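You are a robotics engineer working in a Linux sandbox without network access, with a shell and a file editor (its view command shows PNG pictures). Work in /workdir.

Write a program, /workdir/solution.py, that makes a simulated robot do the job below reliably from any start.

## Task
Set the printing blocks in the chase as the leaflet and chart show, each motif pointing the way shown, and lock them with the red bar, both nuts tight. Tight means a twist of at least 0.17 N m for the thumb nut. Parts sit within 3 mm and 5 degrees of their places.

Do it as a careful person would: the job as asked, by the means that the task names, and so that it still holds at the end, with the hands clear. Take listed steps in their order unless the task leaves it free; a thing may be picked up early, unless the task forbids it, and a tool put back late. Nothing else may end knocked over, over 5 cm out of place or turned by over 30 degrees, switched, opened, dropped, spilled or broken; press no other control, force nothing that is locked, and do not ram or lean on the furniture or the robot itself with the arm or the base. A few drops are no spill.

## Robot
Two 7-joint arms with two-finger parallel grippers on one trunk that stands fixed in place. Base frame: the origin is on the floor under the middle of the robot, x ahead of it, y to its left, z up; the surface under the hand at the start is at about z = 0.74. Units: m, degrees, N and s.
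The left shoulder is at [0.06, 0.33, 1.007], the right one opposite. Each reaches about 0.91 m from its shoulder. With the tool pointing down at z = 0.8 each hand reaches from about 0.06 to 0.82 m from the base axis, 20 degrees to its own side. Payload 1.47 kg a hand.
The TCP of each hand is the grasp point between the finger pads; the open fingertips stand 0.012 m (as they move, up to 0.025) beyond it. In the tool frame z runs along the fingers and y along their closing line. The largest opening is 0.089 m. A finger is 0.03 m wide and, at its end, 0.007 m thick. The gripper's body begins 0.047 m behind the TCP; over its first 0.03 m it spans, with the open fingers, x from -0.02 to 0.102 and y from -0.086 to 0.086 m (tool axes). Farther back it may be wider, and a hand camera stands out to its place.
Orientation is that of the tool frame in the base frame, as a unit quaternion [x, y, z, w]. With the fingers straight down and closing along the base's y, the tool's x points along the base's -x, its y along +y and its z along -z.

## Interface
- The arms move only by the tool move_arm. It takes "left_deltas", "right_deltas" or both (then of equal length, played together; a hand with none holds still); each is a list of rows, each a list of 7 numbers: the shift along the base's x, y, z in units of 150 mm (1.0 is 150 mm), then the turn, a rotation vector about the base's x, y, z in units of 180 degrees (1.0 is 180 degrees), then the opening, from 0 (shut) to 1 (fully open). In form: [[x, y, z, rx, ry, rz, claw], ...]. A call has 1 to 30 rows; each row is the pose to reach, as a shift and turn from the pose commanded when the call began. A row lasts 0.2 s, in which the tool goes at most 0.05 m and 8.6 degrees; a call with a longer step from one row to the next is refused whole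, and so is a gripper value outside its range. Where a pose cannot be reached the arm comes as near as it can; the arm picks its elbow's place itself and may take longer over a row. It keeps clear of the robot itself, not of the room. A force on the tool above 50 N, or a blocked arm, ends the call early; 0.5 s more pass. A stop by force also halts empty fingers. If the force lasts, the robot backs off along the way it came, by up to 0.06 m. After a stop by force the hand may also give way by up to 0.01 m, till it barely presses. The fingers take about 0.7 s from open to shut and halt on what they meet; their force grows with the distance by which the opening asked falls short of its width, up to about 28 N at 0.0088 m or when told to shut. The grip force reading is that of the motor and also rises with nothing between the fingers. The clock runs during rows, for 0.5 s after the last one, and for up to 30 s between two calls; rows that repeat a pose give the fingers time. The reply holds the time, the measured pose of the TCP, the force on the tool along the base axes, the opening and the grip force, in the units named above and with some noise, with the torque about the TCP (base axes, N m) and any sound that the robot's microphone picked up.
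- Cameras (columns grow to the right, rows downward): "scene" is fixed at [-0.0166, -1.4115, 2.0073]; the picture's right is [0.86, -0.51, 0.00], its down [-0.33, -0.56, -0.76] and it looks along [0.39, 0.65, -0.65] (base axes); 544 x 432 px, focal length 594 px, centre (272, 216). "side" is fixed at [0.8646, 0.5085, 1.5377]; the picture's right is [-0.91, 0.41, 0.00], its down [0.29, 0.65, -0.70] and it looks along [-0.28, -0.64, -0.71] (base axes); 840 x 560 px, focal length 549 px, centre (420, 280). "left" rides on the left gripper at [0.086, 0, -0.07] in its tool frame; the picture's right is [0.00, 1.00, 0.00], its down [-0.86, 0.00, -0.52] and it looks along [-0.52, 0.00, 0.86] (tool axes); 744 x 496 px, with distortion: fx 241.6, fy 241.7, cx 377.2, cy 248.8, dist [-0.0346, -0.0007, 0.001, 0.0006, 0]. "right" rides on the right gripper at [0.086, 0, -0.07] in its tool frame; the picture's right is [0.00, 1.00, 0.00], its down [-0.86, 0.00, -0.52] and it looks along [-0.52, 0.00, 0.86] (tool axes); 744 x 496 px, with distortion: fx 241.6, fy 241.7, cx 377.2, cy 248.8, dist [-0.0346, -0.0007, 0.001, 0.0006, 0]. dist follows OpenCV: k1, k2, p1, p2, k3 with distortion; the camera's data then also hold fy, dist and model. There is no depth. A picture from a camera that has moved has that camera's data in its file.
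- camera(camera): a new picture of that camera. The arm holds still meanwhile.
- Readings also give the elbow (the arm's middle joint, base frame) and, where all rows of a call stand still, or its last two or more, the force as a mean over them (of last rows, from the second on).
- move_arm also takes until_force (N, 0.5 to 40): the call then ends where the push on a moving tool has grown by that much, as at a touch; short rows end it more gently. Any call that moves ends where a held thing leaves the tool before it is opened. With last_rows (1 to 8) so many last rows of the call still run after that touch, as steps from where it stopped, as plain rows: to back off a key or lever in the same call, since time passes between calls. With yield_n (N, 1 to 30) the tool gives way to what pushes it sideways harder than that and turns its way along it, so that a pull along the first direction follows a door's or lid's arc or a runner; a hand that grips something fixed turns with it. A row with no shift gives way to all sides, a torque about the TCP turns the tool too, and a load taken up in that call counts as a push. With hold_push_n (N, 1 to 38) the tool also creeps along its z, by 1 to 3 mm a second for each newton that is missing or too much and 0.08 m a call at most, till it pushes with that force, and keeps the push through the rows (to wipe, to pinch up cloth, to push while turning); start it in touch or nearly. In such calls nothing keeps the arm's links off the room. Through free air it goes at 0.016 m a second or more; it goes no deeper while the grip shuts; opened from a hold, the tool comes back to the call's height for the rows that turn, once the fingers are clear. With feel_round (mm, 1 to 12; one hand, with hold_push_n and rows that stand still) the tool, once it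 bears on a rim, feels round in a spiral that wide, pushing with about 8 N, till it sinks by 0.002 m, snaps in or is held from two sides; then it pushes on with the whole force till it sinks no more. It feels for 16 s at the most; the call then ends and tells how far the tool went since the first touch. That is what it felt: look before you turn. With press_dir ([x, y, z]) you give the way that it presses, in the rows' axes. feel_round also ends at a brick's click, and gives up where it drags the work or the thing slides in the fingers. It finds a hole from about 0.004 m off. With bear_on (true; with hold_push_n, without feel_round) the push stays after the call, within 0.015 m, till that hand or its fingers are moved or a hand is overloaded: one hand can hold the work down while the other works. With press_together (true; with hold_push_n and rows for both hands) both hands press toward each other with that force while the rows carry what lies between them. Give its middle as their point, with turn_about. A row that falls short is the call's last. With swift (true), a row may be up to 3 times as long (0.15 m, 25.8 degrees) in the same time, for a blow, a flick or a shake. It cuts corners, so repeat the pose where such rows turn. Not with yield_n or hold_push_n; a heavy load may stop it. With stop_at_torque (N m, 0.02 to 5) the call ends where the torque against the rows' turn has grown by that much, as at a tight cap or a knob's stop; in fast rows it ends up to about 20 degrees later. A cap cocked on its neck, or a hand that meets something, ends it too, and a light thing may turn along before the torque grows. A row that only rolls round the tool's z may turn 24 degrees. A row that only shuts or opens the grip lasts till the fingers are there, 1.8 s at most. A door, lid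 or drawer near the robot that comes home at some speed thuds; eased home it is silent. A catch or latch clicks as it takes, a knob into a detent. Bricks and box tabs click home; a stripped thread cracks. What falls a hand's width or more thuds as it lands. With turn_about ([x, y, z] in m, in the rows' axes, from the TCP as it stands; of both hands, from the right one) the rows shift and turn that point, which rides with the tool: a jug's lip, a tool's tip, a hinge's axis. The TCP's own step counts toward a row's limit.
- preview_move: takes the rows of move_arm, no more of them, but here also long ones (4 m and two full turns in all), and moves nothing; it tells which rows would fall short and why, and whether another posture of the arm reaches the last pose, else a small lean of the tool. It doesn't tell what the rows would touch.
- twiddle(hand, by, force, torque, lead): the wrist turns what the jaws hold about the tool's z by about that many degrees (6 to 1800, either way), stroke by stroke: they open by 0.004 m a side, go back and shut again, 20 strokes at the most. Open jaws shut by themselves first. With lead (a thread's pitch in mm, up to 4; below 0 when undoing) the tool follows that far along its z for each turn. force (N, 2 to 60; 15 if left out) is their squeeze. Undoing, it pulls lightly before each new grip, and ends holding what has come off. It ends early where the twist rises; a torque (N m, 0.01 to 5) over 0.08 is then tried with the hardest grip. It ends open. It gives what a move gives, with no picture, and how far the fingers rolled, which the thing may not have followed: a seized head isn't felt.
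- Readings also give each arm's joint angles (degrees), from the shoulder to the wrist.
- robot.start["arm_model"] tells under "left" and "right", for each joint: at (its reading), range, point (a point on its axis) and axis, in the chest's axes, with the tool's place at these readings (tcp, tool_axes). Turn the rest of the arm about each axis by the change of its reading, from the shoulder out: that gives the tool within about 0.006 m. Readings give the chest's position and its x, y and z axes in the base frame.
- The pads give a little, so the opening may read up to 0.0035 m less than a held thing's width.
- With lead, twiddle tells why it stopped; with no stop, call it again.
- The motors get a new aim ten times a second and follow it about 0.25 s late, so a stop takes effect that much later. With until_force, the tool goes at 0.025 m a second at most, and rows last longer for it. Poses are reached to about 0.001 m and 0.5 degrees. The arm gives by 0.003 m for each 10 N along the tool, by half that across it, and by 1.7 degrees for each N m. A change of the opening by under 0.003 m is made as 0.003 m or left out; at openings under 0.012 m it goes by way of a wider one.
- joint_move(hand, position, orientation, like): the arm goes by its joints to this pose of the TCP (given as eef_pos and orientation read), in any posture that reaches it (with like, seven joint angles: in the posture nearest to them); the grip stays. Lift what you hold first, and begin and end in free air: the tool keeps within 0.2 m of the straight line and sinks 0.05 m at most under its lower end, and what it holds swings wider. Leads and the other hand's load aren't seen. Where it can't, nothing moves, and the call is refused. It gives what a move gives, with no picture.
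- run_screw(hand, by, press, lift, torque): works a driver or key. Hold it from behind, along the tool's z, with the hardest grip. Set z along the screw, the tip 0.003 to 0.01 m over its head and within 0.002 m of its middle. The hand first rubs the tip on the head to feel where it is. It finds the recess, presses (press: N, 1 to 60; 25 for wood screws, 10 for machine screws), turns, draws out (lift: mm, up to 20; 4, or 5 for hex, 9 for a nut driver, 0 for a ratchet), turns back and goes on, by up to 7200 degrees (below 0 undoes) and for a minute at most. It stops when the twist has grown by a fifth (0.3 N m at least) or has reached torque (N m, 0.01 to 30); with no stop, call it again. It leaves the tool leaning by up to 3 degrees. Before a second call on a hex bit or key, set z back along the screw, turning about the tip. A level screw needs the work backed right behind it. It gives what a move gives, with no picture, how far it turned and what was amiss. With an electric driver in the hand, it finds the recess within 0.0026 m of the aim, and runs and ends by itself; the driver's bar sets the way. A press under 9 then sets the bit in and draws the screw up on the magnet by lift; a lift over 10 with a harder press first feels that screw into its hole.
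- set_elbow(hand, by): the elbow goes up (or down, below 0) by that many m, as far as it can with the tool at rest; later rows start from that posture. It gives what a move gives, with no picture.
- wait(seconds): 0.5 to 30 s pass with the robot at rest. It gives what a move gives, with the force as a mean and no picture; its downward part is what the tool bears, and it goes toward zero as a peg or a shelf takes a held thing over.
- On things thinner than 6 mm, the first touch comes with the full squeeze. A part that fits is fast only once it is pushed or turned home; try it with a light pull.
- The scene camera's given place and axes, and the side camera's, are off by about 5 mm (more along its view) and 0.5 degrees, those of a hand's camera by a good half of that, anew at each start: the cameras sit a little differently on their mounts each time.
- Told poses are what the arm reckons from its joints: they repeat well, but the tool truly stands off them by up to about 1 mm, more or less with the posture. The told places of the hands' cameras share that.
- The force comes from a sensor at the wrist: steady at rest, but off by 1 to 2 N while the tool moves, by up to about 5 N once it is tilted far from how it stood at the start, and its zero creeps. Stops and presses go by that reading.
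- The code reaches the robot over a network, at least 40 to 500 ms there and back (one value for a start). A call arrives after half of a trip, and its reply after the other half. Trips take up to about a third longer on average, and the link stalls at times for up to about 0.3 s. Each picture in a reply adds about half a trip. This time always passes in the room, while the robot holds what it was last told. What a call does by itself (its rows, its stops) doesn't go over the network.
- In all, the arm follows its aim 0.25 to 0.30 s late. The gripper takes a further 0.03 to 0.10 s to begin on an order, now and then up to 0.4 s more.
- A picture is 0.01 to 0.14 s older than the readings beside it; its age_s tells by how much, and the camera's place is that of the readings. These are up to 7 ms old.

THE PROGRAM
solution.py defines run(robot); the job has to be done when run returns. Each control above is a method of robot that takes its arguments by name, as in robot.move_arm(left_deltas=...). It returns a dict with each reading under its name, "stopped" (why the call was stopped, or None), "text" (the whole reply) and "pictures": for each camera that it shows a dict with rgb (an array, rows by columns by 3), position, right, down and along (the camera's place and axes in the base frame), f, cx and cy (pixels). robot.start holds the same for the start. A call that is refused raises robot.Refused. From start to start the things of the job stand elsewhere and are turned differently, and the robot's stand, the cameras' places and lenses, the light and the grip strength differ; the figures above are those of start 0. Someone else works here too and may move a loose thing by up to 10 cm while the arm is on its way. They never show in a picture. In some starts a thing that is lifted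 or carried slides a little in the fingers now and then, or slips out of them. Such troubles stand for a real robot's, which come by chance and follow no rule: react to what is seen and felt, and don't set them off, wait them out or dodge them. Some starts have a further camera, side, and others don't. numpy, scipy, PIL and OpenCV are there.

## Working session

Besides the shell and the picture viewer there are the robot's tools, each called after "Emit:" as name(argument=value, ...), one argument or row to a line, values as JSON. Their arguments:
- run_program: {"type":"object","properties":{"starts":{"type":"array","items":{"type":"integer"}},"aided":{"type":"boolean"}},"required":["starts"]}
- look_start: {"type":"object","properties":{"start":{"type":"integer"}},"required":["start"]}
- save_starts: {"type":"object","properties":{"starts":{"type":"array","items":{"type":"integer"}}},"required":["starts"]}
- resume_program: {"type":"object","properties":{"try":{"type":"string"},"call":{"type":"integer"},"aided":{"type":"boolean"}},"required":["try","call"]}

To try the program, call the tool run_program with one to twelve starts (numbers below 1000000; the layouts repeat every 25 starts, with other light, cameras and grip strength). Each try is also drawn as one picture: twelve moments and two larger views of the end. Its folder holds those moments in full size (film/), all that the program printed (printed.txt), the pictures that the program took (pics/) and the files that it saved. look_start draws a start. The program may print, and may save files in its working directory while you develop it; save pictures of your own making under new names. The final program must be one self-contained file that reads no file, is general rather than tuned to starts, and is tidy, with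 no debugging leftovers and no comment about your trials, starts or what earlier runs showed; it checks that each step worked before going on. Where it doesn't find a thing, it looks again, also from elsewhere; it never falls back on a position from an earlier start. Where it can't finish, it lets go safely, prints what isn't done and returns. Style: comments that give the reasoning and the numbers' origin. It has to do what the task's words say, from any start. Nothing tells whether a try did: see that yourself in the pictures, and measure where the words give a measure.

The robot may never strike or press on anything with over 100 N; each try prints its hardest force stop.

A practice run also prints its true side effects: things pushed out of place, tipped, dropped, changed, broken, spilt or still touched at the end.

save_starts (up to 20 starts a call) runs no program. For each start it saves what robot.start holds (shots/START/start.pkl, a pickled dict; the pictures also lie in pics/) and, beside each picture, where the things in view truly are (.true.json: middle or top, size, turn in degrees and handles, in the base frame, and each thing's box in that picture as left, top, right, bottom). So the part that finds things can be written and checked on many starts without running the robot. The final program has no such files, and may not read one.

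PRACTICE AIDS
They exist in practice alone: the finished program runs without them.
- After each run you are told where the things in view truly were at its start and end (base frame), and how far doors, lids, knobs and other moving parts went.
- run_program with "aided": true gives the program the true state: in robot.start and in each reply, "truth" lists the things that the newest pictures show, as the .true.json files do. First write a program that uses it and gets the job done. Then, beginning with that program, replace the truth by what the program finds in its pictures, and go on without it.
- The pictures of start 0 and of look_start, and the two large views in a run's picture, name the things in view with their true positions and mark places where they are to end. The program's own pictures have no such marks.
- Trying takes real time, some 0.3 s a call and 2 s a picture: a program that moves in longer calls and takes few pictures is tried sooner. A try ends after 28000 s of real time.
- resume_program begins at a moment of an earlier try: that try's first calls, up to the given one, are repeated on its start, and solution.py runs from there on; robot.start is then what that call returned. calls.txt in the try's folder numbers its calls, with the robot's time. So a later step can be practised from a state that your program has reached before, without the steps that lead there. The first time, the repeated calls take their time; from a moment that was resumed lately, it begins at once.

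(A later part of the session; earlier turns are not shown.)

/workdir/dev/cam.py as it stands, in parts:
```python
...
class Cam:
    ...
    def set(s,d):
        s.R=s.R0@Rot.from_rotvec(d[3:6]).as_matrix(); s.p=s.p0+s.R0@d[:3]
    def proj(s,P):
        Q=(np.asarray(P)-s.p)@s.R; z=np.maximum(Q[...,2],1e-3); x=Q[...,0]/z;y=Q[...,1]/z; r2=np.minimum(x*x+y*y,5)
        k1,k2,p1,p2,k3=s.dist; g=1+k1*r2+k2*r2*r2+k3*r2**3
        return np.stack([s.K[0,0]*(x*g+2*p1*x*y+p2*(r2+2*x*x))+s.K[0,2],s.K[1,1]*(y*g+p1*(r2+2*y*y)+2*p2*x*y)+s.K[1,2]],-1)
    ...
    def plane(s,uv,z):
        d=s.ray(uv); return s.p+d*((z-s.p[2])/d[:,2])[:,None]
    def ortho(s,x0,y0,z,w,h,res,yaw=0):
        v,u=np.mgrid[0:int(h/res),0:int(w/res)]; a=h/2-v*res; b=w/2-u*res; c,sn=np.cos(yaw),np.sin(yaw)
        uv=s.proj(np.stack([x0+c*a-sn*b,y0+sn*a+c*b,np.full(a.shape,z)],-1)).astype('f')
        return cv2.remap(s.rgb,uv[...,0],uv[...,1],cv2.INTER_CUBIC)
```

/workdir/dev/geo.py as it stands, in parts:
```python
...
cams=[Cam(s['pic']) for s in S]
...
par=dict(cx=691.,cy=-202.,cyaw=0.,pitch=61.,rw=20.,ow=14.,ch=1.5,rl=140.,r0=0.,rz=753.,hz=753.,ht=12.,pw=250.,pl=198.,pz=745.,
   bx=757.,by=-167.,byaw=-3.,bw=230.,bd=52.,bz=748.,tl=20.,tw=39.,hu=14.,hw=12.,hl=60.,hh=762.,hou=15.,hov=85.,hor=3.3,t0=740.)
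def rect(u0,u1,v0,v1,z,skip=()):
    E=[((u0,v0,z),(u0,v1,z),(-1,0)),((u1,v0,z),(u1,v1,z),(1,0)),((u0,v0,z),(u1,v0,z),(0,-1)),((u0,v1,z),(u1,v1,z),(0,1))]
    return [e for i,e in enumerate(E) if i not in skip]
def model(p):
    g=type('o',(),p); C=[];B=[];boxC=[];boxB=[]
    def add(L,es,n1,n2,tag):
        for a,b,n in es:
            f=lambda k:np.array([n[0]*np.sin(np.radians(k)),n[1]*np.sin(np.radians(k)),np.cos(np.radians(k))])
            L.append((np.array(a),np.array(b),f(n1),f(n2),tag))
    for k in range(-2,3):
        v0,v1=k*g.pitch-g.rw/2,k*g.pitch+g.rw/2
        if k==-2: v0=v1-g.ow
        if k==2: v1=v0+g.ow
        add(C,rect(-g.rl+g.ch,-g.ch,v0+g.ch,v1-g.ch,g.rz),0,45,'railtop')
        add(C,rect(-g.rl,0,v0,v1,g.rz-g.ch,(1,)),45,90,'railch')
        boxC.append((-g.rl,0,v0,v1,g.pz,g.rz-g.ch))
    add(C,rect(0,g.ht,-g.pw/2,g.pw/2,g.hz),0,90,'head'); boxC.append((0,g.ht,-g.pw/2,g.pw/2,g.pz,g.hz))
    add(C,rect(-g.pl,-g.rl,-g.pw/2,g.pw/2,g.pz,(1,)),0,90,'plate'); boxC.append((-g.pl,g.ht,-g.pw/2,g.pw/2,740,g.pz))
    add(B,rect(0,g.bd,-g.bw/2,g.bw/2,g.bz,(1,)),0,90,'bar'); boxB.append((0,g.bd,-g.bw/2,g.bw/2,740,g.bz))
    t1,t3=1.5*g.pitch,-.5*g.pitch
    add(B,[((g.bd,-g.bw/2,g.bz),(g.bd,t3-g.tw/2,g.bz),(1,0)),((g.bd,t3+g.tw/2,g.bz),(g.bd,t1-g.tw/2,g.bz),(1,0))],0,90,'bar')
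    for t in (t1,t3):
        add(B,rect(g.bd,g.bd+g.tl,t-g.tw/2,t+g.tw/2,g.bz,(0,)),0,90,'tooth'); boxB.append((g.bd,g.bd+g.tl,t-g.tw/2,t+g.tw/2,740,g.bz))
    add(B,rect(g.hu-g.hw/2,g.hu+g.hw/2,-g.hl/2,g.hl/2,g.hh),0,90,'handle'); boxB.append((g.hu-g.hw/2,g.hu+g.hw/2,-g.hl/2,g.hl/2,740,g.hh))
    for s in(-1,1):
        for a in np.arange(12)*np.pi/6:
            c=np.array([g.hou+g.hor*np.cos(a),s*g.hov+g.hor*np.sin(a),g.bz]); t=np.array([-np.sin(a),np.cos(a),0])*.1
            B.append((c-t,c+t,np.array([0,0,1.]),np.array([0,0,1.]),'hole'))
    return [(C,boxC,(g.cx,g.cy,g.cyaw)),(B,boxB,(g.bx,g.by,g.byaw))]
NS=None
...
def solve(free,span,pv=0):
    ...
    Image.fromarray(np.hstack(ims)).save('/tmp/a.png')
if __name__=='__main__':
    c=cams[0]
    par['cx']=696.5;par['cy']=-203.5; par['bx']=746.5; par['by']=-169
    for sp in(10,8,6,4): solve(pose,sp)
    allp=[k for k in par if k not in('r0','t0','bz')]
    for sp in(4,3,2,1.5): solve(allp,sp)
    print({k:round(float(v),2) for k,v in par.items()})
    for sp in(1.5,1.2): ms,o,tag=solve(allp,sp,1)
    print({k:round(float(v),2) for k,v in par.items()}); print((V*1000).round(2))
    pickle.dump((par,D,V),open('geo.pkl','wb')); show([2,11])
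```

View /tmp/a.png

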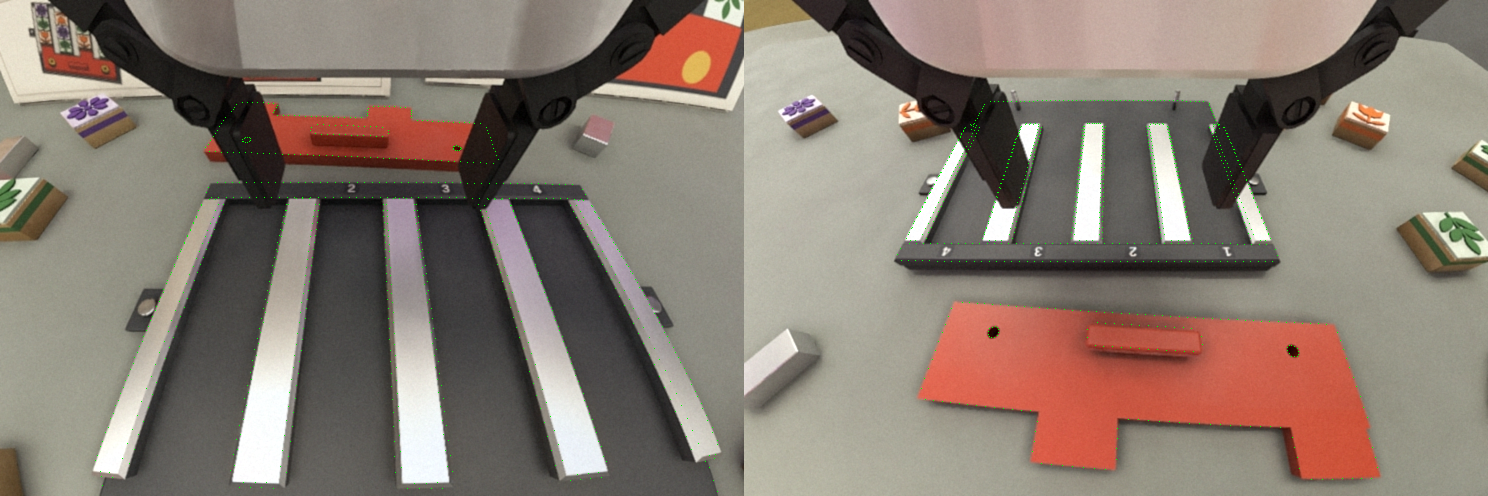

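```bash
cd /workdir/dev; cat > geo2.py <<'E'
from geo import *
import geo
par,D,V=pickle.load(open('geo.pkl','rb'))
for c,w in zip(cams,V): c.set(D); c.p=c.p+w[:3]; c.R=Rot.from_rotvec(w[3:]).as_matrix()@c.R
def elev(c,P,w,z0,z1,res):
    """picture of the vertical plane through P that faces the camera"""
    d=P-c.p; s=np.array([d[1],-d[0],0]); s/=np.linalg.norm(s)
    v,u=np.mgrid[0:int(round((z1-z0)/res)),0:int(round(w/res))]
    G=P*[1,1,0]+s*((u+.5)*res-w/2)[...,None]+np.array([0,0,1.])*(z1-(v+.5)*res)[...,None]
    uv=c.proj(G).astype('f'); im=cv2.remap(c.rgb,uv[...,0],uv[...,1],cv2.INTER_CUBIC); im=((im/255.)**.6*255).astype('uint8')
    for z in np.arange(z0,z1,.005): im[min(int((z1-z)/res),len(im)-1),:12]=(255,0,0)
    im[::8,im.shape[1]//2]=(0,255,0)
    return im
R=Rot.from_euler('z',par['cyaw'],degrees=True).as_matrix(); o=np.array([par['cx'],par['cy'],0])/1000
ims=[]
for j,s in [(1,1),(1,-1),(4,1),(4,-1),(6,1),(7,-1),(10,1),(13,-1),(14,1),(11,1)]:
    ims.append(elev(cams[j],o+R@[-.1765,s*.085,.76],.014,.74,.775,.0001))
top=np.hstack(ims)
ims=[]
for j,(x,y,yaw) in [(4,(.534,-.013,-51)),(7,(.54,-.382,26)),(6,(.534,-.013,-51)),(13,(.54,-.382,26))]:
    ims.append(cams[j].ortho(x,y,.7615,.07,.07,.0002,np.radians(yaw))[:350,:350])
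Image.fromarray(np.vstack([top,np.hstack(ims)])).save('/tmp/a.png')
E
python3 geo2.py
```

```text
(no output)
```

View /tmp/a.png

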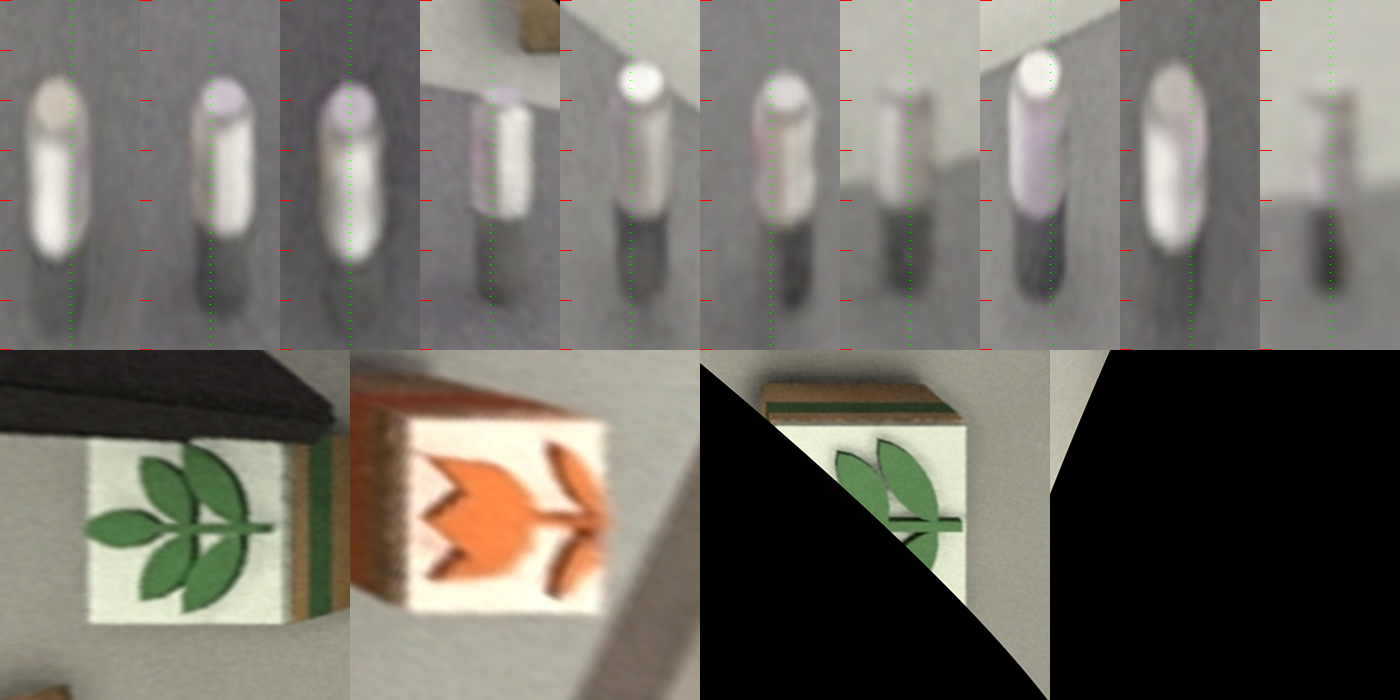

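```bash
cd /workdir/dev; python3 -c "
from cam import *
par,D,V=pickle.load(open('geo.pkl','rb'))
S=pickle.load(open('../runs/004_start0/shots.pkl','rb'))
c=Cam(S[16]['pic'],D); x,y=335-50+243/5,195-35+151/5
print(c.plane([[743-x+.5,495-y+.5]],.752))
"
cd ..; cat > dev/exphead.py <<'E'
import numpy as np, pickle
from scipy.spatial.transform import Rotation as Rot
np.set_printoptions(precision=2,suppress=True,linewidth=200)
DOWN=Rot.from_quat([0,1,0,0])
def ori(yaw,tilt=0): return Rot.from_euler('z',yaw,degrees=True)*Rot.from_euler('y',-tilt,degrees=True)*DOWN
class X:
    def __init__(s,robot):
        s.r=robot; s.st=dict(robot.start); s.shots=[]; s.cmd={}; s.o={}
        for h in('left','right'): s.sync(h); s.o[h]=s.st[h+'_opening']/.0888
    def pose(s,h): return np.array(s.st[h+'_eef_pos']),Rot.from_quat(s.st[h+'_orientation'])
    def sync(s,h): s.cmd[h]=s.pose(h)
    def go(s,h,p=None,R=None,o=None,step=.04,hold=0,say='',**kw):
        p0,R0=s.cmd[h]; p=p0 if p is None else np.array(p); R=R0 if R is None else R
        if o is not None: s.o[h]=o
        d=p-p0; rv=(R*R0.inv()).as_rotvec()
        n=int(max(np.linalg.norm(d)/step,np.degrees(np.linalg.norm(rv))/8))+1
        rows=[list(d*k/n/0.15)+list(rv*k/n/np.pi)+[min(1,s.o[h])] for k in range(1,n+1)]; rows+=rows[-1:]*hold
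        r=s.r.move_arm(**{h+'_deltas':rows},**kw); s.st.update(r); s.cmd[h]=(p,R)
        if say or r['stopped']: s.say(h,say,r)
        if r['stopped'] or 'reach' in r['text']: s.sync(h)
        return r
    def say(s,h,tag,r):
        q,Q=s.pose(h); p,R=s.cmd[h]
        print(tag,q*1000,'err',(q-p)*1000,np.degrees((Q*R.inv()).as_rotvec()),'o',r[h+'_opening'],r[h+'_grip_force'],'F',r[h+'_ft_force'],r[h+'_ft_torque'],(r['stopped'] or '')[:60],[l for l in r['text'].split('\n') if not any(k in l for k in('_eef','_ori','_ft_','_open','_grip','_joint','_elbow','chest','clock','joints allow','_mean','stopped in row'))])
    def pic(s,h,tag=''):
        r=s.r.camera(camera=h)
        s.shots.append(dict(h=h,tag=tag,pic=r['pictures'][h],st={k:v for k,v in s.st.items() if k!='pictures'}))
        pickle.dump(s.shots,open('shots.pkl','wb'))
E
cat dev/exphead.py - > solution.py <<'E'
def run(robot):
    x=X(robot); h='right'; C=np.array([.70043,-.19941,0])
    x.go('left',[0.35,0.35,1.05],DOWN)
    x.go(h,[.54,-.382,.82],ori(-64),.65,say='over'); x.pic(h)
    x.go(h,say='stay'); r=robot.wait(seconds=1); x.st.update(r); x.say(h,'wait',r)
    x.go(h,[.54,-.382,.7752],say='down',hold=2)
    x.go(h,o=0,say='grip')
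    x.go(h,[.54,-.382,.81],say='up'); x.pic(h)
    x.go(h,C+[-.10,-.031,.81],ori(0),say='over lane')
    x.go(h,C+[-.10,-.031,.792],say='hover'); x.pic(h)
    for k in range(3):
        q,Q=x.pose(h); p,R=x.cmd[h]; e=C+[-.10,-.031,.792]-q
        x.go(h,p+e,say='fix')
    for dy in (0,.001,.0017,.0024,-.001,-.0017,-.0024):
        x.go(h,C+[-.10,-.031+dy,.792],say=f'dy {dy}')
        x.go(h,C+[-.10,-.031+dy,.778],step=.002,until_force=6,say='  in')
        x.go(h,x.cmd[h][0]+[0,0,.012])
    x.go(h,C+[-.03,-.031,.792])
    x.go(h,C+[-.03,-.031,.778],step=.002,until_force=3,say='  in')
    x.go(h,x.cmd[h][0]+[0,0,.0007],say='ease')
    x.go(h,x.cmd[h][0]+[.014,0,0],step=.002,until_force=3,say='  push')
    x.pic(h)
    x.go(h,o=.56,say='open'); x.go(h,x.cmd[h][0]+[0,0,.04]); x.pic(h)
    # bar by the handle's ends
    a=np.radians(-3.5); H=np.array([.74685+.015*np.cos(a),-.16423+.015*np.sin(a),0])
    x.go(h,H+[0,0,.81],ori(-3.5,8),.85,say='bar'); x.pic(h)
    t=np.array([-.0215*np.sin(np.radians(8)),0,0])*.6
    x.go(h,H+t+[0,0,.7735],say='down')
    x.go(h,o=0,say='grip')
    x.go(h,H+t+[0,0,.81],hold=3,say='up'); x.pic(h)
    B=C+[-.179,0,0]+t
    x.go(h,B+[0,0,.82],ori(0,8),hold=3,say='over studs'); x.pic(h)
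    x.go(h,B+[0,0,.803],hold=3,say='hover'); x.pic(h)
    x.go(h,B+[0,0,.775],step=.002,until_force=6,say='  in'); x.pic(h)
E
```

```text
[[ 0.6901 -0.5302  0.752 ]]
```

Emit:
run_program(
  starts=[0],
)

```text
start 0: the program ran to its end; ended at 69 s after 56 calls; force stops 0; side effects: wk chase bar is still touched; picture: runs/005_start0/film.png
truly, at the start (base frame, m): flower block middle [0.801, 0.067, 0.752], turned 141.0 degrees; leaf block middle [0.695, 0.07, 0.752], turned -88.0 degrees; tulip block middle [0.54, -0.382, 0.752], turned 26.0 degrees; half spacer middle [0.757, 0.133, 0.748], turned -173.0 degrees; tulip block middle [0.549, 0.082, 0.752], turned 53.0 degrees; flower block middle [0.718, -0.624, 0.752], turned 138.0 degrees; leaf block middle [0.534, -0.013, 0.752], turned -51.0 degrees; flower block middle [0.524, -0.535, 0.752], turned 142.0 degrees; leaf block middle [0.376, -0.312, 0.752], turned -8.0 degrees; tulip block middle [0.473, 0.055, 0.752], turned 4.0 degrees; half spacer middle [0.782, -0.38, 0.748], turned 142.0 degrees; tulip block middle [0.399, -0.207, 0.752], turned -20.0 degrees; flower block middle [0.615, -0.644, 0.752], turned 139.0 degrees; leaf block middle [0.604, 0.195, 0.752], turned -147.0 degrees; locking bar middle [0.783, -0.167, 0.751], turned -93.0 degrees; thumb nut middle [0.556, 0.288, 0.746], turned -93.0 degrees
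truly, at the end (base frame, m): flower block middle [0.801, 0.067, 0.752], turned 141.0 degrees; leaf block middle [0.695, 0.07, 0.752], turned -88.0 degrees; tulip block middle [0.68, -0.231, 0.76], turned 90.0 degrees; half spacer middle [0.757, 0.133, 0.748], turned -173.0 degrees; tulip block middle [0.549, 0.082, 0.752], turned 53.0 degrees; flower block middle [0.718, -0.624, 0.752], turned 138.0 degrees; leaf block middle [0.534, -0.013, 0.752], turned -51.0 degrees; flower block middle [0.524, -0.535, 0.752], turned 142.0 degrees; leaf block middle [0.376, -0.312, 0.752], turned -8.0 degrees; tulip block middle [0.473, 0.055, 0.752], turned 4.0 degrees; half spacer middle [0.782, -0.38, 0.748], turned 142.0 degrees; tulip block middle [0.399, -0.207, 0.752], turned -20.0 degrees; flower block middle [0.615, -0.644, 0.752], turned 139.0 degrees; leaf block middle [0.604, 0.195, 0.752], turned -147.0 degrees; locking bar middle [0.542, -0.2, 0.759], turned -90.0 degrees; thumb nut middle [0.556, 0.288, 0.746], turned -93.0 degrees
ed []
dy -0.001 [ 599.8 -229.5  791.5] err [-0.63  1.91 -0.5 ] [0.11 0.   0.11] o 0.04 27.9 F [-0.3, 0.0, -0.1] [0.01, -0.05, -0.01]  []
  in [ 600.  -229.8  783.3] err [-0.43  1.61  5.3 ] [0.11 0.   0.11] o 0.04 27.9 F [0.3, -0.5, 0.0] [0.01, 0.0, -0.01] stopped in row 8 (right hand): the force on the tool changed []
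dy -0.0017 [ 600.  -232.5  792.1] err [-0.43 -0.39  0.1 ] [0. 0. 0.] o 0.04 28.2 F [-0.1, 0.1, -0.3] [0.0, -0.01, 0.0]  []
  in [ 600.4 -231.2  788.8] err [-0.03  0.91 10.8 ] [0.11 0.   0.  ] o 0.04 27.9 F [0.1, 1.7, 0.5] [0.02, 0.01, -0.02] stopped in row 6 (right hand): the force on the tool changed []
dy -0.0024 [ 600.4 -233.7  791.4] err [-0.03 -0.89 -0.6 ] [-0.11 -0.   -0.  ] o 0.04 27.8 F [0.0, 0.0, -0.2] [0.0, -0.01, 0.0]  []
  in [ 600.6 -232.1  789.2] err [ 0.17  0.71 11.2 ] [-0.11  0.11  0.  ] o 0.04 27.8 F [-0.8, 1.5, 1.6] [0.01, 0.05, -0.04] stopped in row 6 (right hand): the force on the tool changed []
  in [ 669.5 -230.9  788. ] err [-0.93 -0.49 10.  ] [ 0.23 -0.11 -0.  ] o 0.04 27.7 F [0.0, 2.4, -1.2] [0.07, -0.04, -0.04] stopped in row 5 (right hand): the force on the tool changed []
ease [ 669.5 -230.9  788.2] err [ 0.   0.  -0.5] [0. 0. 0.] o 0.04 28.1 F [-0.4, 2.9, -1.3] [0.12, -0.04, -0.06]  []
  push [ 681.7 -232.2  789.8] err [-1.8 -1.3  1.1] [-0.23 -0.   -0.  ] o 0.04 28.6 F [-0.2, 0.6, 0.6] [0.0, -0.01, -0.01] stopped in row 8 (right hand): the force on the tool changed []
open [ 681.7 -232.6  788.8] err [ 0.  -0.4 -1. ] [0. 0. 0.] o 0.05 0.1 F [-0.1, -0.1, 0.2] [0.02, -0.01, 0.0]  []
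bar [ 761.4 -165.4  809.8] err [-0.42 -0.25 -0.2 ] [ 0.03  0.2  -0.06] o 0.0759 0.1 F [0.1, -0.2, 0.3] [0.02, -0.01, 0.01]  []
down [ 761.1 -164.7  775.1] err [1.07 0.45 1.6 ] [ 0.14  0.19 -0.05] o 0.0759 0.1 F [0.0, 0.0, 0.0] [0.01, 0.0, 0.0]  []
grip [ 760.5 -164.8  774.9] err [0.47 0.35 1.4 ] [ 0.02  0.08 -0.06] o 0.0599 27.7 F [1.4, 0.4, 2.8] [0.0, 0.07, -0.04]  []
up [ 760.  -164.7  809.3] err [-0.03  0.45 -0.7 ] [ 0.03  0.31 -0.06] o 0.0599 28.0 F [0.1, 0.1, -3.3] [-0.02, 0.05, 0.0]  []
over studs [ 519.8 -199.5  819.1] err [ 0.17 -0.09 -0.9 ] [-0.24 -0.02  0.1 ] o 0.0599 28.0 F [0.0, 0.0, -3.2] [-0.02, 0.05, -0.01]  []
hover [ 519.1 -199.6  802.7] err [-0.53 -0.19 -0.3 ] [-0.24 -0.02  0.1 ] o 0.0599 28.1 F [0.3, 0.2, -3.1] [-0.03, 0.09, -0.01]  []
  in [ 520.2 -199.2  782.2] err [0.57 0.21 7.2 ] [ 0.   -0.02  0.  ] o 0.0599 27.5 F [0.3, 0.0, -2.2] [0.1, -0.02, -0.03] stopped in row 14 (right hand): the force on the tool change []
```

```bash
cd /workdir/runs/005_start0; head -22 printed.txt | cut -c1-150; python3 -c "
import pickle
from PIL import Image
S=pickle.load(open('shots.pkl','rb'))
W=Image.new('RGB',(500*3,330*2))
for i,j in enumerate([2,3,4,7,8,9]): W.paste(Image.fromarray(S[j]['pic']['rgb']).rotate(180).crop((122,60,622,390)),(500*(i%3),330*(i//3)))
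W.save(f'/tmp/a.png')
"
```

```text
over [ 539.9 -382.6  819.7] err [-0.1 -0.6 -0.3] [ 0.    0.   -0.11] o 0.0581 0.0 F [0.4, -0.3, -0.1] [0.03, 0.03, 0.01]  []
stay [ 539.8 -382.   819.5] err [-0.2  0.  -0.5] [ 0.    0.   -0.11] o 0.0581 0.1 F [-0.1, -0.1, 0.0] [0.01, -0.02, 0.0]  []
wait [ 539.8 -382.   819.5] err [-0.2  0.  -0.5] [ 0.    0.   -0.11] o 0.0581 0.0 F [-0.2, 0.0, -0.1] [0.0, -0.03, 0.01]  []
down [ 539.2 -382.3  774.5] err [-0.8 -0.3 -0.7] [ 0.    0.   -0.11] o 0.0581 0.1 F [0.1, -0.1, -0.1] [0.01, 0.01, 0.0]  []
grip [ 539.2 -382.4  774.7] err [-0.8 -0.4 -0.5] [ 0.    0.   -0.11] o 0.04 27.6 F [0.1, -0.1, 0.0] [0.02, 0.02, 0.0]  []
up [ 539.8 -382.5  810. ] err [-0.2 -0.5  0. ] [ 0.    0.   -0.11] o 0.04 27.3 F [-0.1, 0.2, 0.2] [-0.03, -0.03, 0.0]  []
over lane [ 600.2 -230.9  810.1] err [-0.23 -0.49  0.1 ] [ 0.23 -0.46 -0.23] o 0.04 27.8 F [0.1, -0.3, -0.3] [0.03, 0.02, 0.01]  []
hover [ 600.7 -230.3  792.7] err [0.27 0.11 0.7 ] [ 0.11 -0.34  0.23] o 0.04 27.7 F [0.0, -0.2, 0.0] [0.03, -0.01, 0.0]  []
fix [ 599.8 -230.2  791.3] err [-0.36  0.32 -0.  ] [ 0.11 -0.23  0.34] o 0.04 27.9 F [0.1, 0.2, -0.2] [-0.02, 0.0, 0.0]  []
fix [ 600.4 -230.9  792.1] err [-0.39 -0.17  0.1 ] [ 0.11 -0.23  0.23] o 0.04 27.7 F [-0.2, 0.0, -0.2] [-0.01, -0.03, 0.0]  []
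fix [ 600.8 -230.1  791.9] err [-0.02  0.14 -0.  ] [ 0.11 -0.23  0.23] o 0.04 28.4 F [0.0, 0.1, -0.3] [-0.01, -0.01, 0.0]  []
dy 0 [ 599.6 -230.6  791.6] err [-0.83 -0.19 -0.4 ] [ 0.11 -0.23  0.23] o 0.04 27.9 F [0.0, -0.4, -0.4] [0.04, 0.03, 0.0]  []
  in [ 601.2 -230.4  783.6] err [0.77 0.01 5.6 ] [ 0.11 -0.23  0.23] o 0.04 28.4 F [0.0, -0.1, 0.0] [0.0, -0.03, 0.01] stopped in row 8 (right hand): 
dy 0.001 [ 599.3 -229.2  792. ] err [-1.13  0.21  0.  ] [-0.   -0.    0.11] o 0.04 27.1 F [0.0, 0.0, -0.4] [0.0, 0.0, 0.0]  []
  in [ 599.9 -229.9  783.4] err [-0.53 -0.49  5.4 ] [0. 0. 0.] o 0.04 28.1 F [0.3, -0.4, 0.2] [-0.03, 0.0, 0.0] stopped in row 8 (right hand): the for
dy 0.0017 [ 599.5 -228.2  792. ] err [-0.93  0.51  0.  ] [-0.   -0.    0.11] o 0.04 27.3 F [-0.1, 0.0, -0.4] [0.0, -0.01, 0.0]  []
  in [ 599.8 -229.7  783.5] err [-0.63 -0.99  5.5 ] [-0.11 -0.   -0.11] o 0.04 27.7 F [0.4, -0.8, 0.2] [-0.04, 0.01, -0.02] stopped in row 8 (right ha
dy 0.0024 [ 600.5 -226.5  791.5] err [ 0.07  1.51 -0.5 ] [-0.    0.11  0.  ] o 0.04 27.6 F [-0.1, 0.1, -0.4] [-0.01, -0.01, 0.0]  []
  in [ 601.  -228.2  789.7] err [ 0.57 -0.19 11.7 ] [-0.11  0.11 -0.11] o 0.04 28.0 F [-0.2, -2.0, 0.9] [-0.05, -0.01, -0.04] stopped in row 5 (right 
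dy -0.001 [ 599.8 -229.5  791.5] err [-0.63  1.91 -0.5 ] [0.11 0.   0.11] o 0.04 27.9 F [-0.3, 0.0, -0.1] [0.01, -0.05, -0.01]  []
  in [ 600.  -229.8  783.3] err [-0.43  1.61  5.3 ] [0.11 0.   0.11] o 0.04 27.9 F [0.3, -0.5, 0.0] [0.01, 0.0, -0.01] stopped in row 8 (right hand): 
dy -0.0017 [ 600.  -232.5  792.1] err [-0.43 -0.39  0.1 ] [0. 0. 0.] o 0.04 28.2 F [-0.1, 0.1, -0.3] [0.0, -0.01, 0.0]  []
```

View /tmp/a.png

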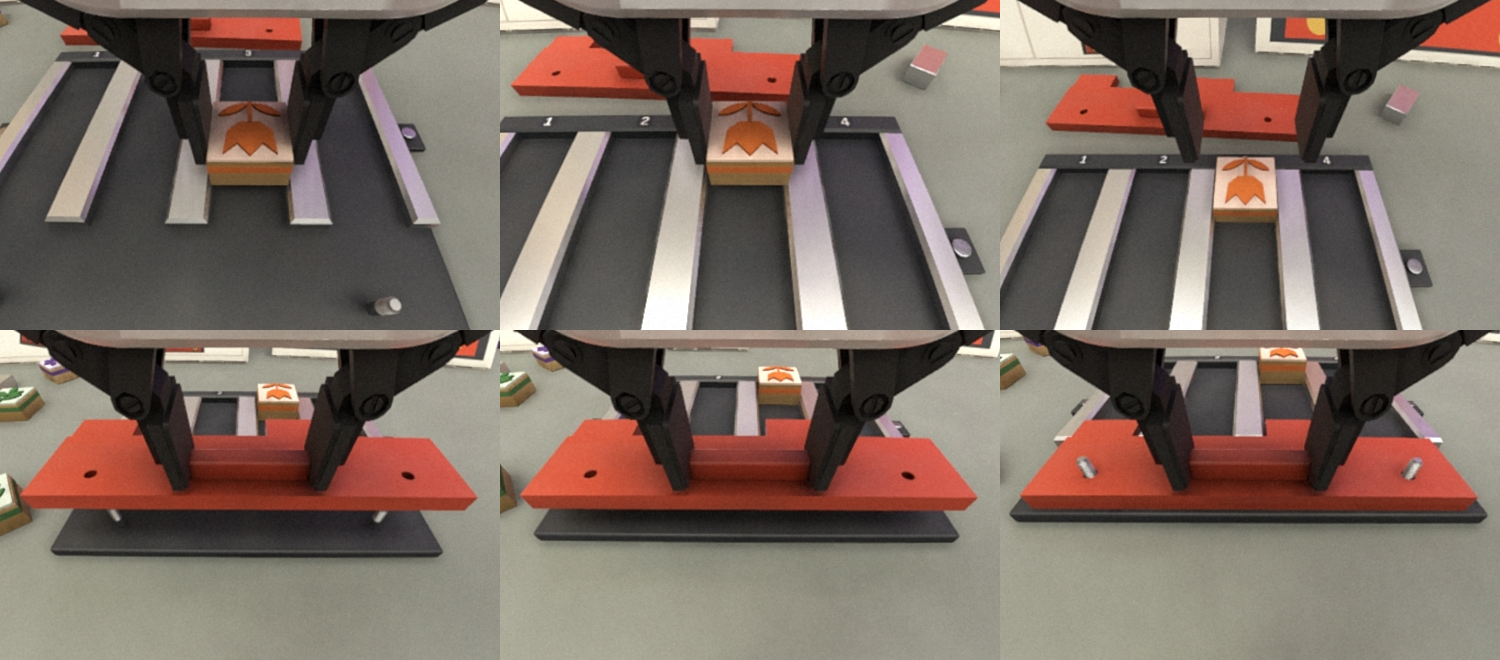

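```bash
cd /workdir; cat dev/exphead.py - > solution.py <<'E'
def run(robot):
    x=X(robot); h='right'; C=np.array([.70043,-.19941,0])
    r=robot.wait(seconds=.5); x.st.update(r); x.sync(h)
    x.go(h,o=.8,say='open'); x.go(h,x.cmd[h][0]+[0,0,.05])
    N=np.array([.6901,-.5302,0])
    x.go(h,N+[0,0,.82],ori(-90),.55); x.pic(h)
    x.go(h,N+[0,0,.7675],hold=2,say='down'); x.go(h,o=0,say='grip'); x.pic(h)
    x.go(h,o=.42); x.go(h,R=ori(-180),hold=2,say='turned'); x.go(h,o=0,say='grip'); x.pic(h)
    x.go(h,N+[0,0,.82],say='up'); x.pic(h)
    S=C+[-.178,-.085,0]
    x.go(h,S+[0,0,.82],ori(-180)); x.go(h,S+[0,0,.80],hold=2,say='hover'); x.pic(h)
    for k in range(2):
        q,Q=x.pose(h); p,R=x.cmd[h]; e=S+[0,0,.80]-q
        x.go(h,p+e,say='fix')
    x.go(h,x.cmd[h][0]+[0,0,-.02],step=.002,until_force=4,say='  in'); x.pic(h)
    r=robot.twiddle(hand=h,by=360,lead=1.0,torque=.25); x.st.update(r); x.say(h,'tw',r); x.pic(h)
    for k in range(3):
        r=robot.twiddle(hand=h,by=1800,lead=1.0,torque=.25); x.st.update(r); x.say(h,'tw',r); x.pic(h); print(r['clock'],list(r))
        if r['stopped']: break
E
```

```text
(no output)
```

Emit:
resume_program(
  try="005_start0",
  call=55,
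)

```text
start 0: the program ran to its end; ended at 257 s after 29 calls; force stops 0; side effects: none; picture: runs/006_start0/film.png
truly, at the start (base frame, m): flower block middle [0.801, 0.067, 0.752], turned 141.0 degrees; leaf block middle [0.695, 0.07, 0.752], turned -88.0 degrees; tulip block middle [0.54, -0.382, 0.752], turned 26.0 degrees; half spacer middle [0.757, 0.133, 0.748], turned -173.0 degrees; tulip block middle [0.549, 0.082, 0.752], turned 53.0 degrees; flower block middle [0.718, -0.624, 0.752], turned 138.0 degrees; leaf block middle [0.534, -0.013, 0.752], turned -51.0 degrees; flower block middle [0.524, -0.535, 0.752], turned 142.0 degrees; leaf block middle [0.376, -0.312, 0.752], turned -8.0 degrees; tulip block middle [0.473, 0.055, 0.752], turned 4.0 degrees; half spacer middle [0.782, -0.38, 0.748], turned 142.0 degrees; tulip block middle [0.399, -0.207, 0.752], turned -20.0 degrees; flower block middle [0.615, -0.644, 0.752], turned 139.0 degrees; leaf block middle [0.604, 0.195, 0.752], turned -147.0 degrees; locking bar middle [0.783, -0.167, 0.751], turned -93.0 degrees; thumb nut middle [0.556, 0.288, 0.746], turned -93.0 degrees
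truly, at the end (base frame, m): flower block middle [0.801, 0.067, 0.752], turned 141.0 degrees; leaf block middle [0.695, 0.07, 0.752], turned -88.0 degrees; tulip block middle [0.68, -0.231, 0.76], turned 90.0 degrees; half spacer middle [0.757, 0.133, 0.748], turned -173.0 degrees; tulip block middle [0.549, 0.082, 0.752], turned 53.0 degrees; flower block middle [0.718, -0.624, 0.752], turned 138.0 degrees; leaf block middle [0.534, -0.013, 0.752], turned -51.0 degrees; flower block middle [0.524, -0.535, 0.752], turned 142.0 degrees; leaf block middle [0.376, -0.312, 0.752], turned -8.0 degrees; tulip block middle [0.473, 0.055, 0.752], turned 4.0 degrees; half spacer middle [0.782, -0.38, 0.748], turned 142.0 degrees; tulip block middle [0.399, -0.207, 0.752], turned -20.0 degrees; flower block middle [0.615, -0.644, 0.752], turned 139.0 degrees; leaf block middle [0.604, 0.195, 0.752], turned -147.0 degrees; locking bar middle [0.543, -0.199, 0.759], turned -90.0 degrees; thumb nut middle [0.556, 0.288, 0.746], turned -93.0 degrees
  800.7] err [-0.16 -0.98  0.2 ] [-0.11 -0.23 -0.11] o 0.0248 28.1 F [0.1, 0.2, -0.4] [-0.04, 0.02, -0.01]  []
fix [ 522.4 -283.4  799.4] err [-0.19  0.03 -0.4 ] [-0.11 -0.23 -0.  ] o 0.0248 27.7 F [0.0, 0.2, -0.3] [-0.03, 0.0, -0.01]  []
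  in [ 522.2 -284.4  791.1] err [-0.39 -0.97 11.3 ] [-0.11 -0.23 -0.11] o 0.0248 28.2 F [0.1, -0.1, 0.3] [-0.03, 0.02, -0.01] stopped in row 7 (right hand): the force on the tool changed []
tw [ 523.2 -283.7  790. ] err [ 1.   0.7 -1.1] [ -0.36   0.18 179.88] o 0.0381 0.0 F [0.3, 0.0, 0.2] [0.0, 0.04, 0.0]  ['fingers rolled: 360.0', 'strokes: 3']
tw [ 522.1 -284.5  786.8] err [-0.1 -0.1 -4.3] [  0.19  -0.82 169.44] o 0.0375 0.0 F [-0.1, 0.1, 0.2] [-0.01, -0.02, 0.0]  ['fingers rolled: 910.0', 'strokes: 6']
172.6 ['stopped', 'text', 'clock', 'left_eef_pos', 'left_orientation', 'left_ft_force', 'left_mean force', 'left_ft_torque', 'left_opening', 'left_grip_force', 'left_joint angles', 'left_elbow', 'right_eef_pos', 'right_orientation', 'right_ft_force', 'right_mean force', 'right_ft_torque', 'right_opening', 'right_grip_force', 'right_joint angles', 'right_elbow', 'chest position', 'chest axes', 'fingers rolled', 'strokes', 'pictures']
tw [ 522.6 -284.7  783.6] err [ 0.4 -0.3 -7.5] [  0.19  -0.31 169.09] o 0.0375 0.0 F [0.1, 0.0, 0.3] [0.01, 0.0, 0.0]  ['fingers rolled: 720.0', 'strokes: 7']
232.1 ['stopped', 'text', 'clock', 'left_eef_pos', 'left_orientation', 'left_ft_force', 'left_mean force', 'left_ft_torque', 'left_opening', 'left_grip_force', 'left_joint angles', 'left_elbow', 'right_eef_pos', 'right_orientation', 'right_ft_force', 'right_mean force', 'right_ft_torque', 'right_opening', 'right_grip_force', 'right_joint angles', 'right_elbow', 'chest position', 'chest axes', 'fingers rolled', 'strokes', 'pictures']
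tw [ 523.  -283.6  783.9] err [ 0.8  0.8 -7.2] [   0.59    0.15 -121.89] o 0.0375 0.0 F [0.2, 0.1, 0.1] [-0.01, 0.03, 0.0] the twist at the wrist rose to the torque asked for ['fingers rolled: 133.0', 'strokes: 3', 'stopped: the twist at the wrist rose to the torque asked for']
256.7 ['stopped', 'text', 'clock', 'left_eef_pos', 'left_orientation', 'left_ft_force', 'left_mean force', 'left_ft_torque', 'left_opening', 'left_grip_force', 'left_joint angles', 'left_elbow', 'right_eef_pos', 'right_orientation', 'right_ft_force', 'right_mean force', 'right_ft_torque', 'right_opening', 'right_grip_force', 'right_joint angles', 'right_elbow', 'chest position', 'chest axes', 'fingers rolled', 'strokes', 'pictures']
```

```bash
cd /workdir/runs/006_start0; head -9 printed.txt | cut -c1-150; cat calls.txt | tail -9 | tr '\n' ';'; python3 -c "
import pickle
from PIL import Image
S=pickle.load(open('shots.pkl','rb'))
W=Image.new('RGB',(400*4,300*2))
for i,j in enumerate([1,2,4,5,6,7,8,9]): W.paste(Image.fromarray(S[j]['pic']['rgb']).rotate(180).crop((272,110,472,260)).resize((400,300),Image.BICUBIC),(400*(i%4),300*(i//4)))
W.save(f'/tmp/a.png')
"
```

```text
open [ 519.4 -199.1  782. ] err [-0.5  0.  -0.4] [0. 0. 0.] o 0.0716 0.1 F [0.1, 0.0, 0.2] [0.0, 0.01, 0.0]  []
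down [ 689.8 -530.7  767.3] err [-0.3 -0.5 -0.2] [ 0.32 -0.16  0.16] o 0.0489 0.0 F [0.0, 0.0, 0.0] [-0.01, 0.0, -0.01]  []
grip [ 689.8 -530.7  767.5] err [-0.3 -0.5  0. ] [ 0.32 -0.16 -0.  ] o 0.0248 27.7 F [-0.1, 0.2, 0.1] [-0.03, 0.0, -0.01]  []
turned [ 689.6 -530.2  767.4] err [-0.5  0.  -0.1] [-0.23 -0.11 -0.11] o 0.0367 0.2 F [0.1, 0.0, 0.0] [0.0, 0.0, 0.0]  []
grip [ 689.6 -530.2  767.5] err [-0.5  0.   0. ] [-0.23 -0.11 -0.11] o 0.0248 28.2 F [0.2, 0.2, 0.1] [-0.01, 0.02, 0.0]  []
up [ 689.9 -530.6  819.6] err [-0.2 -0.4 -0.4] [-0.23 -0.   -0.11] o 0.0248 28.2 F [0.0, 0.0, -0.7] [0.01, 0.01, -0.01]  []
hover [ 521.9 -284.6  799.5] err [-0.53 -0.19 -0.5 ] [-0.11 -0.23 -0.11] o 0.0248 28.1 F [0.1, 0.2, -0.4] [-0.03, 0.01, 0.0]  []
fix [ 522.8 -285.2  800.7] err [-0.16 -0.98  0.2 ] [-0.11 -0.23 -0.11] o 0.0248 28.1 F [0.1, 0.2, -0.4] [-0.04, 0.02, -0.01]  []
fix [ 522.4 -283.4  799.4] err [-0.19  0.03 -0.4 ] [-0.11 -0.23 -0.  ] o 0.0248 27.7 F [0.0, 0.2, -0.3] [-0.03, 0.0, -0.01]  []
76 92.5 s camera;77 111.7 s twiddle;78 111.8 s camera;79 172.6 s twiddle;80 172.7 s camera;81 232.1 s twiddle;82 232.2 s camera;83 256.7 s twiddle;84 256.8 s camera;
```

View /tmp/a.png

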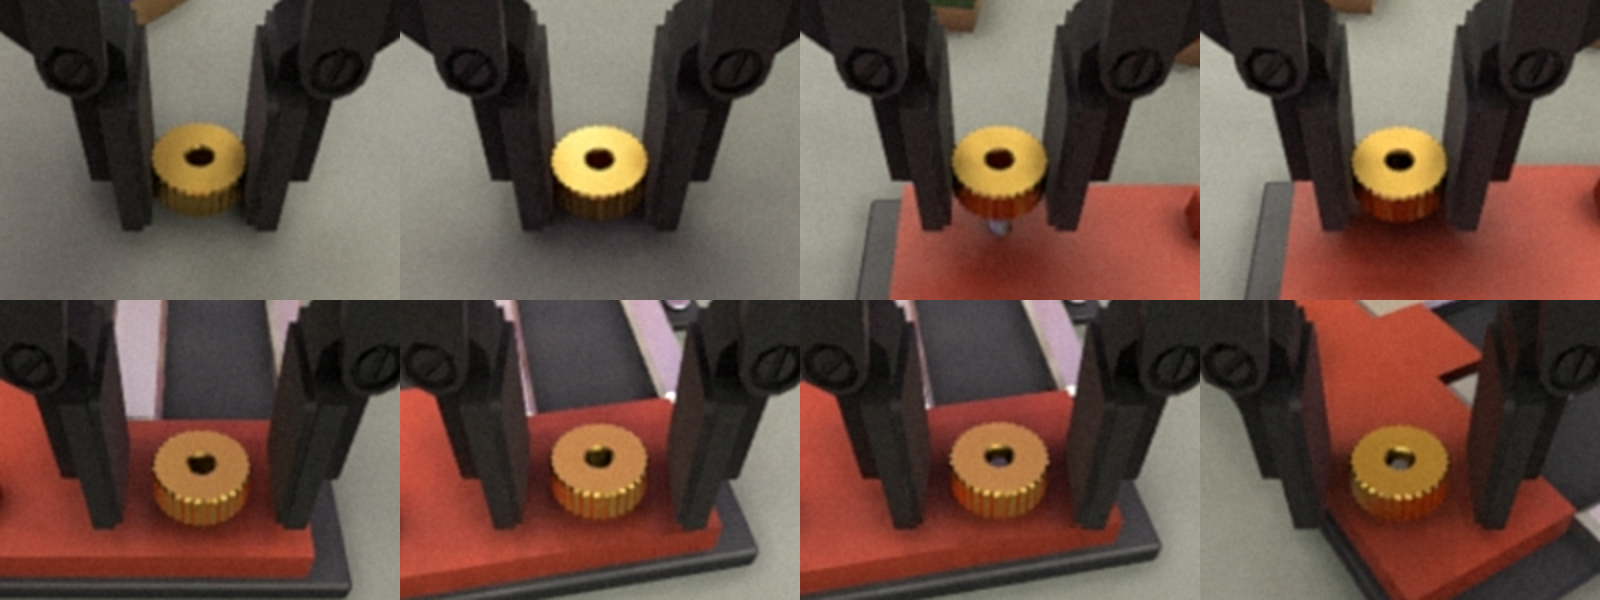

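```bash
cd /workdir/dev; cat > motif.py <<'E'
from cam import *
from PIL import Image, ImageDraw
par,D,V=pickle.load(open('geo.pkl','rb'))
S=pickle.load(open('../runs/004_start0/shots.pkl','rb'))
ims=[]
for j,(x,y,yaw) in [(1,(.534,-.013,-51)),(7,(.54,-.382,26)),(16,(.524,-.535,142))]:
    c=Cam(S[j]['pic'],D)
    if j==7:
        S5=pickle.load(open('../runs/005_start0/shots.pkl','rb')); c=Cam(S5[0]['pic'],D)
    im=Image.fromarray(c.ortho(x,y,.763,.05,.05,.0001,np.radians(yaw+90))[:500,:500]); d=ImageDraw.Draw(im)
    for a in range(50,500,50):
        for b in range(50,500,50): d.ellipse((a-1,b-1,a+1,b+1),fill=(0,0,255))
    ims.append(np.array(im))
Image.fromarray(np.hstack(ims)).save('/tmp/a.png')
E
python3 motif.py
```

```text
(no output)
```

View /tmp/a.png

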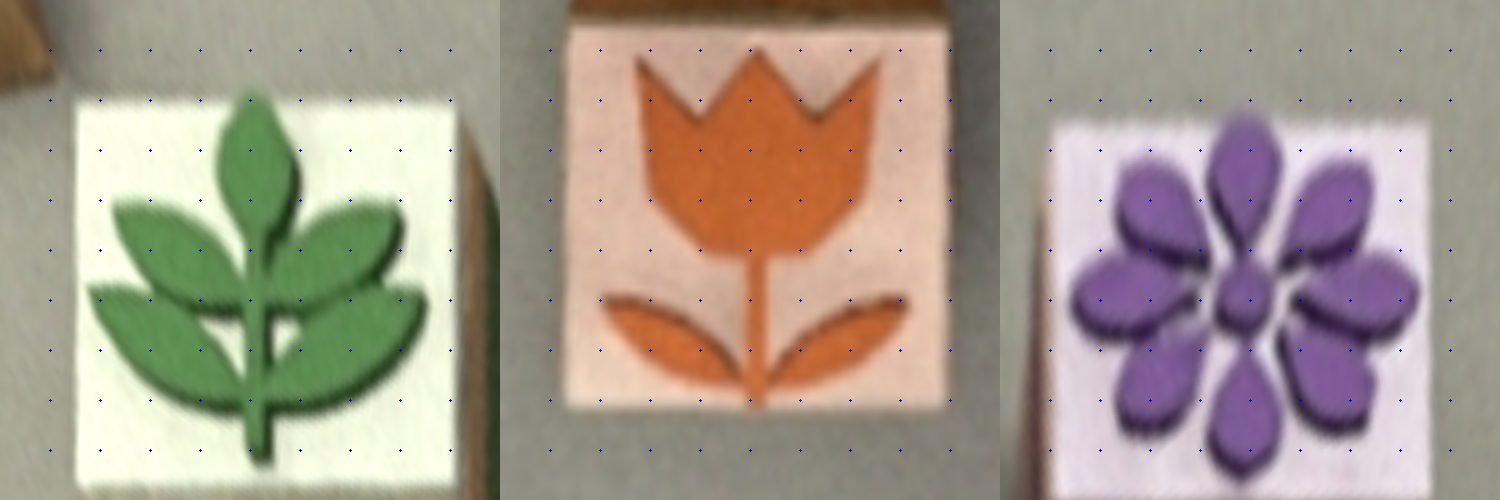

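```bash
cd /workdir/dev; python3 - <<'E'
import re
s=open('geo.py').read()
s=s.replace("t0=740.)","t0=740.,k1x=534.,k1y=-13.,k1a=-51.,k2x=540.,k2y=-382.,k2a=26.,kw=19.3,kz=761.5,kb=20.,nx=691.,ny=-533.,nr=12.5,nz=752.,nh=3.,sx=782.,sy=-380.,sa=142.,sl=20.,sw=10.,sz=755.)")
s=s.replace("    return [(C,boxC","""    add(B,rect(0,g.bd,-g.bw/2,g.bw/2,g.t0,(1,)),90,90,'foot')
    K=[];add(K,rect(-g.kw,g.kw,-g.kw,g.kw,g.kz),0,90,'ktop'); add(K,rect(-g.kb,g.kb,-g.kb,g.kb,g.t0),90,90,'kfoot')
    bk=[(-20,20,-20,20,740,g.kz)]
    Sp=[];add(Sp,rect(-g.sl,g.sl,-g.sw,g.sw,g.sz),0,90,'stop')
    return [(K,bk,(g.k1x,g.k1y,g.k1a)),(K,bk,(g.k2x,g.k2y,g.k2a)),(Sp,[],(g.sx,g.sy,g.sa)),(C,boxC""")
s=s[:s.index("if __name__")]+'''
if __name__=='__main__':
    p0,D,V=pickle.load(open('geo.pkl','rb')); par.update(p0)
    for k in('rz','hz','pz','bz','hh'): par[k]+=2
    R=cams[1].R0; D[:3]+=R.T@[0,0,.002]
    for c,w in zip(cams,V): c.set(D); c.p=c.p+w[:3]
    allp=[k for k in par if k not in('r0','t0','kb','nx','ny','nr','nz','nh')]
    for sp in(3,2.5,2,1.5,1.5,1.2): ms,o,tag=solve(allp,sp,1)
    print({k:round(float(v),2) for k,v in par.items()})
    for t in set(tag):
        r=np.concatenate([oo[tag[m[0]]==t] for m,oo in zip(ms,o)]); print(t,len(r),r.mean().round(2),np.median(abs(r)).round(2),end='; ')
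    pickle.dump((par,D,V),open('geo3.pkl','wb'))
'''
open('geo3.py','w').write(s)
E
python3 geo3.py
```

```text
3 8711 0.201 [ 2.7194  1.8497 -1.5887 -4.253   2.3613 -4.1118]
2.5 8602 0.177 [ 2.9364  1.8372 -2.045  -3.5925  1.2209 -2.2579]
2 8452 0.171 [ 3.014   1.8982 -2.1332 -3.2596  1.0484 -1.7276]
1.5 8289 0.164 [ 3.0436  1.8621 -2.045  -3.1004  0.959  -1.4348]
1.5 8269 0.164 [ 3.0271  1.8587 -2.0343 -3.1338  1.0246 -1.6374]
1.2 8028 0.155 [ 3.0259  1.848  -1.9931 -3.1988  1.0267 -1.8121]
{'cx': 700.38, 'cy': -199.74, 'cyaw': -0.1, 'pitch': 62.28, 'rw': 21.39, 'ow': 14.81, 'ch': 2.02, 'rl': 140.49, 'r0': 0.0, 'rz': 755.67, 'hz': 754.56, 'ht': 13.82, 'pw': 256.88, 'pl': 198.58, 'pz': 746.49, 'bx': 747.04, 'by': -164.63, 'byaw': -3.62, 'bw': 231.27, 'bd': 52.48, 'bz': 749.69, 'tl': 20.1, 'tw': 39.41, 'hu': 16.07, 'hw': 10.45, 'hl': 58.5, 'hh': 760.24, 'hou': 16.11, 'hov': 85.42, 'hor': 3.19, 't0': 740.0, 'k1x': 533.99, 'k1y': -11.21, 'k1a': -51.31, 'k2x': 539.48, 'k2y': -382.36, 'k2a': 25.45, 'kw': 19.8, 'kz': 761.17, 'kb': 20.0, 'nx': 691.0, 'ny': -533.0, 'nr': 12.5, 'nz': 752.0, 'nh': 3.0, 'sx': 778.63, 'sy': -388.19, 'sa': 141.08, 'sl': 21.14, 'sw': 16.51, 'sz': 753.22}
ktop 289 0.01 0.16; foot 280 -0.01 0.1; plate 513 0.02 0.12; hole 187 -0.06 0.2; kfoot 157 -0.08 0.2; stop 18 -0.04 0.1; railtop 2946 0.01 0.17; head 456 -0.02 0.17; bar 764 -0.01 0.12; handle 132 0.01 0.16; tooth 200 0.0 0.13; railch 2086 -0.01 0.17; 
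```

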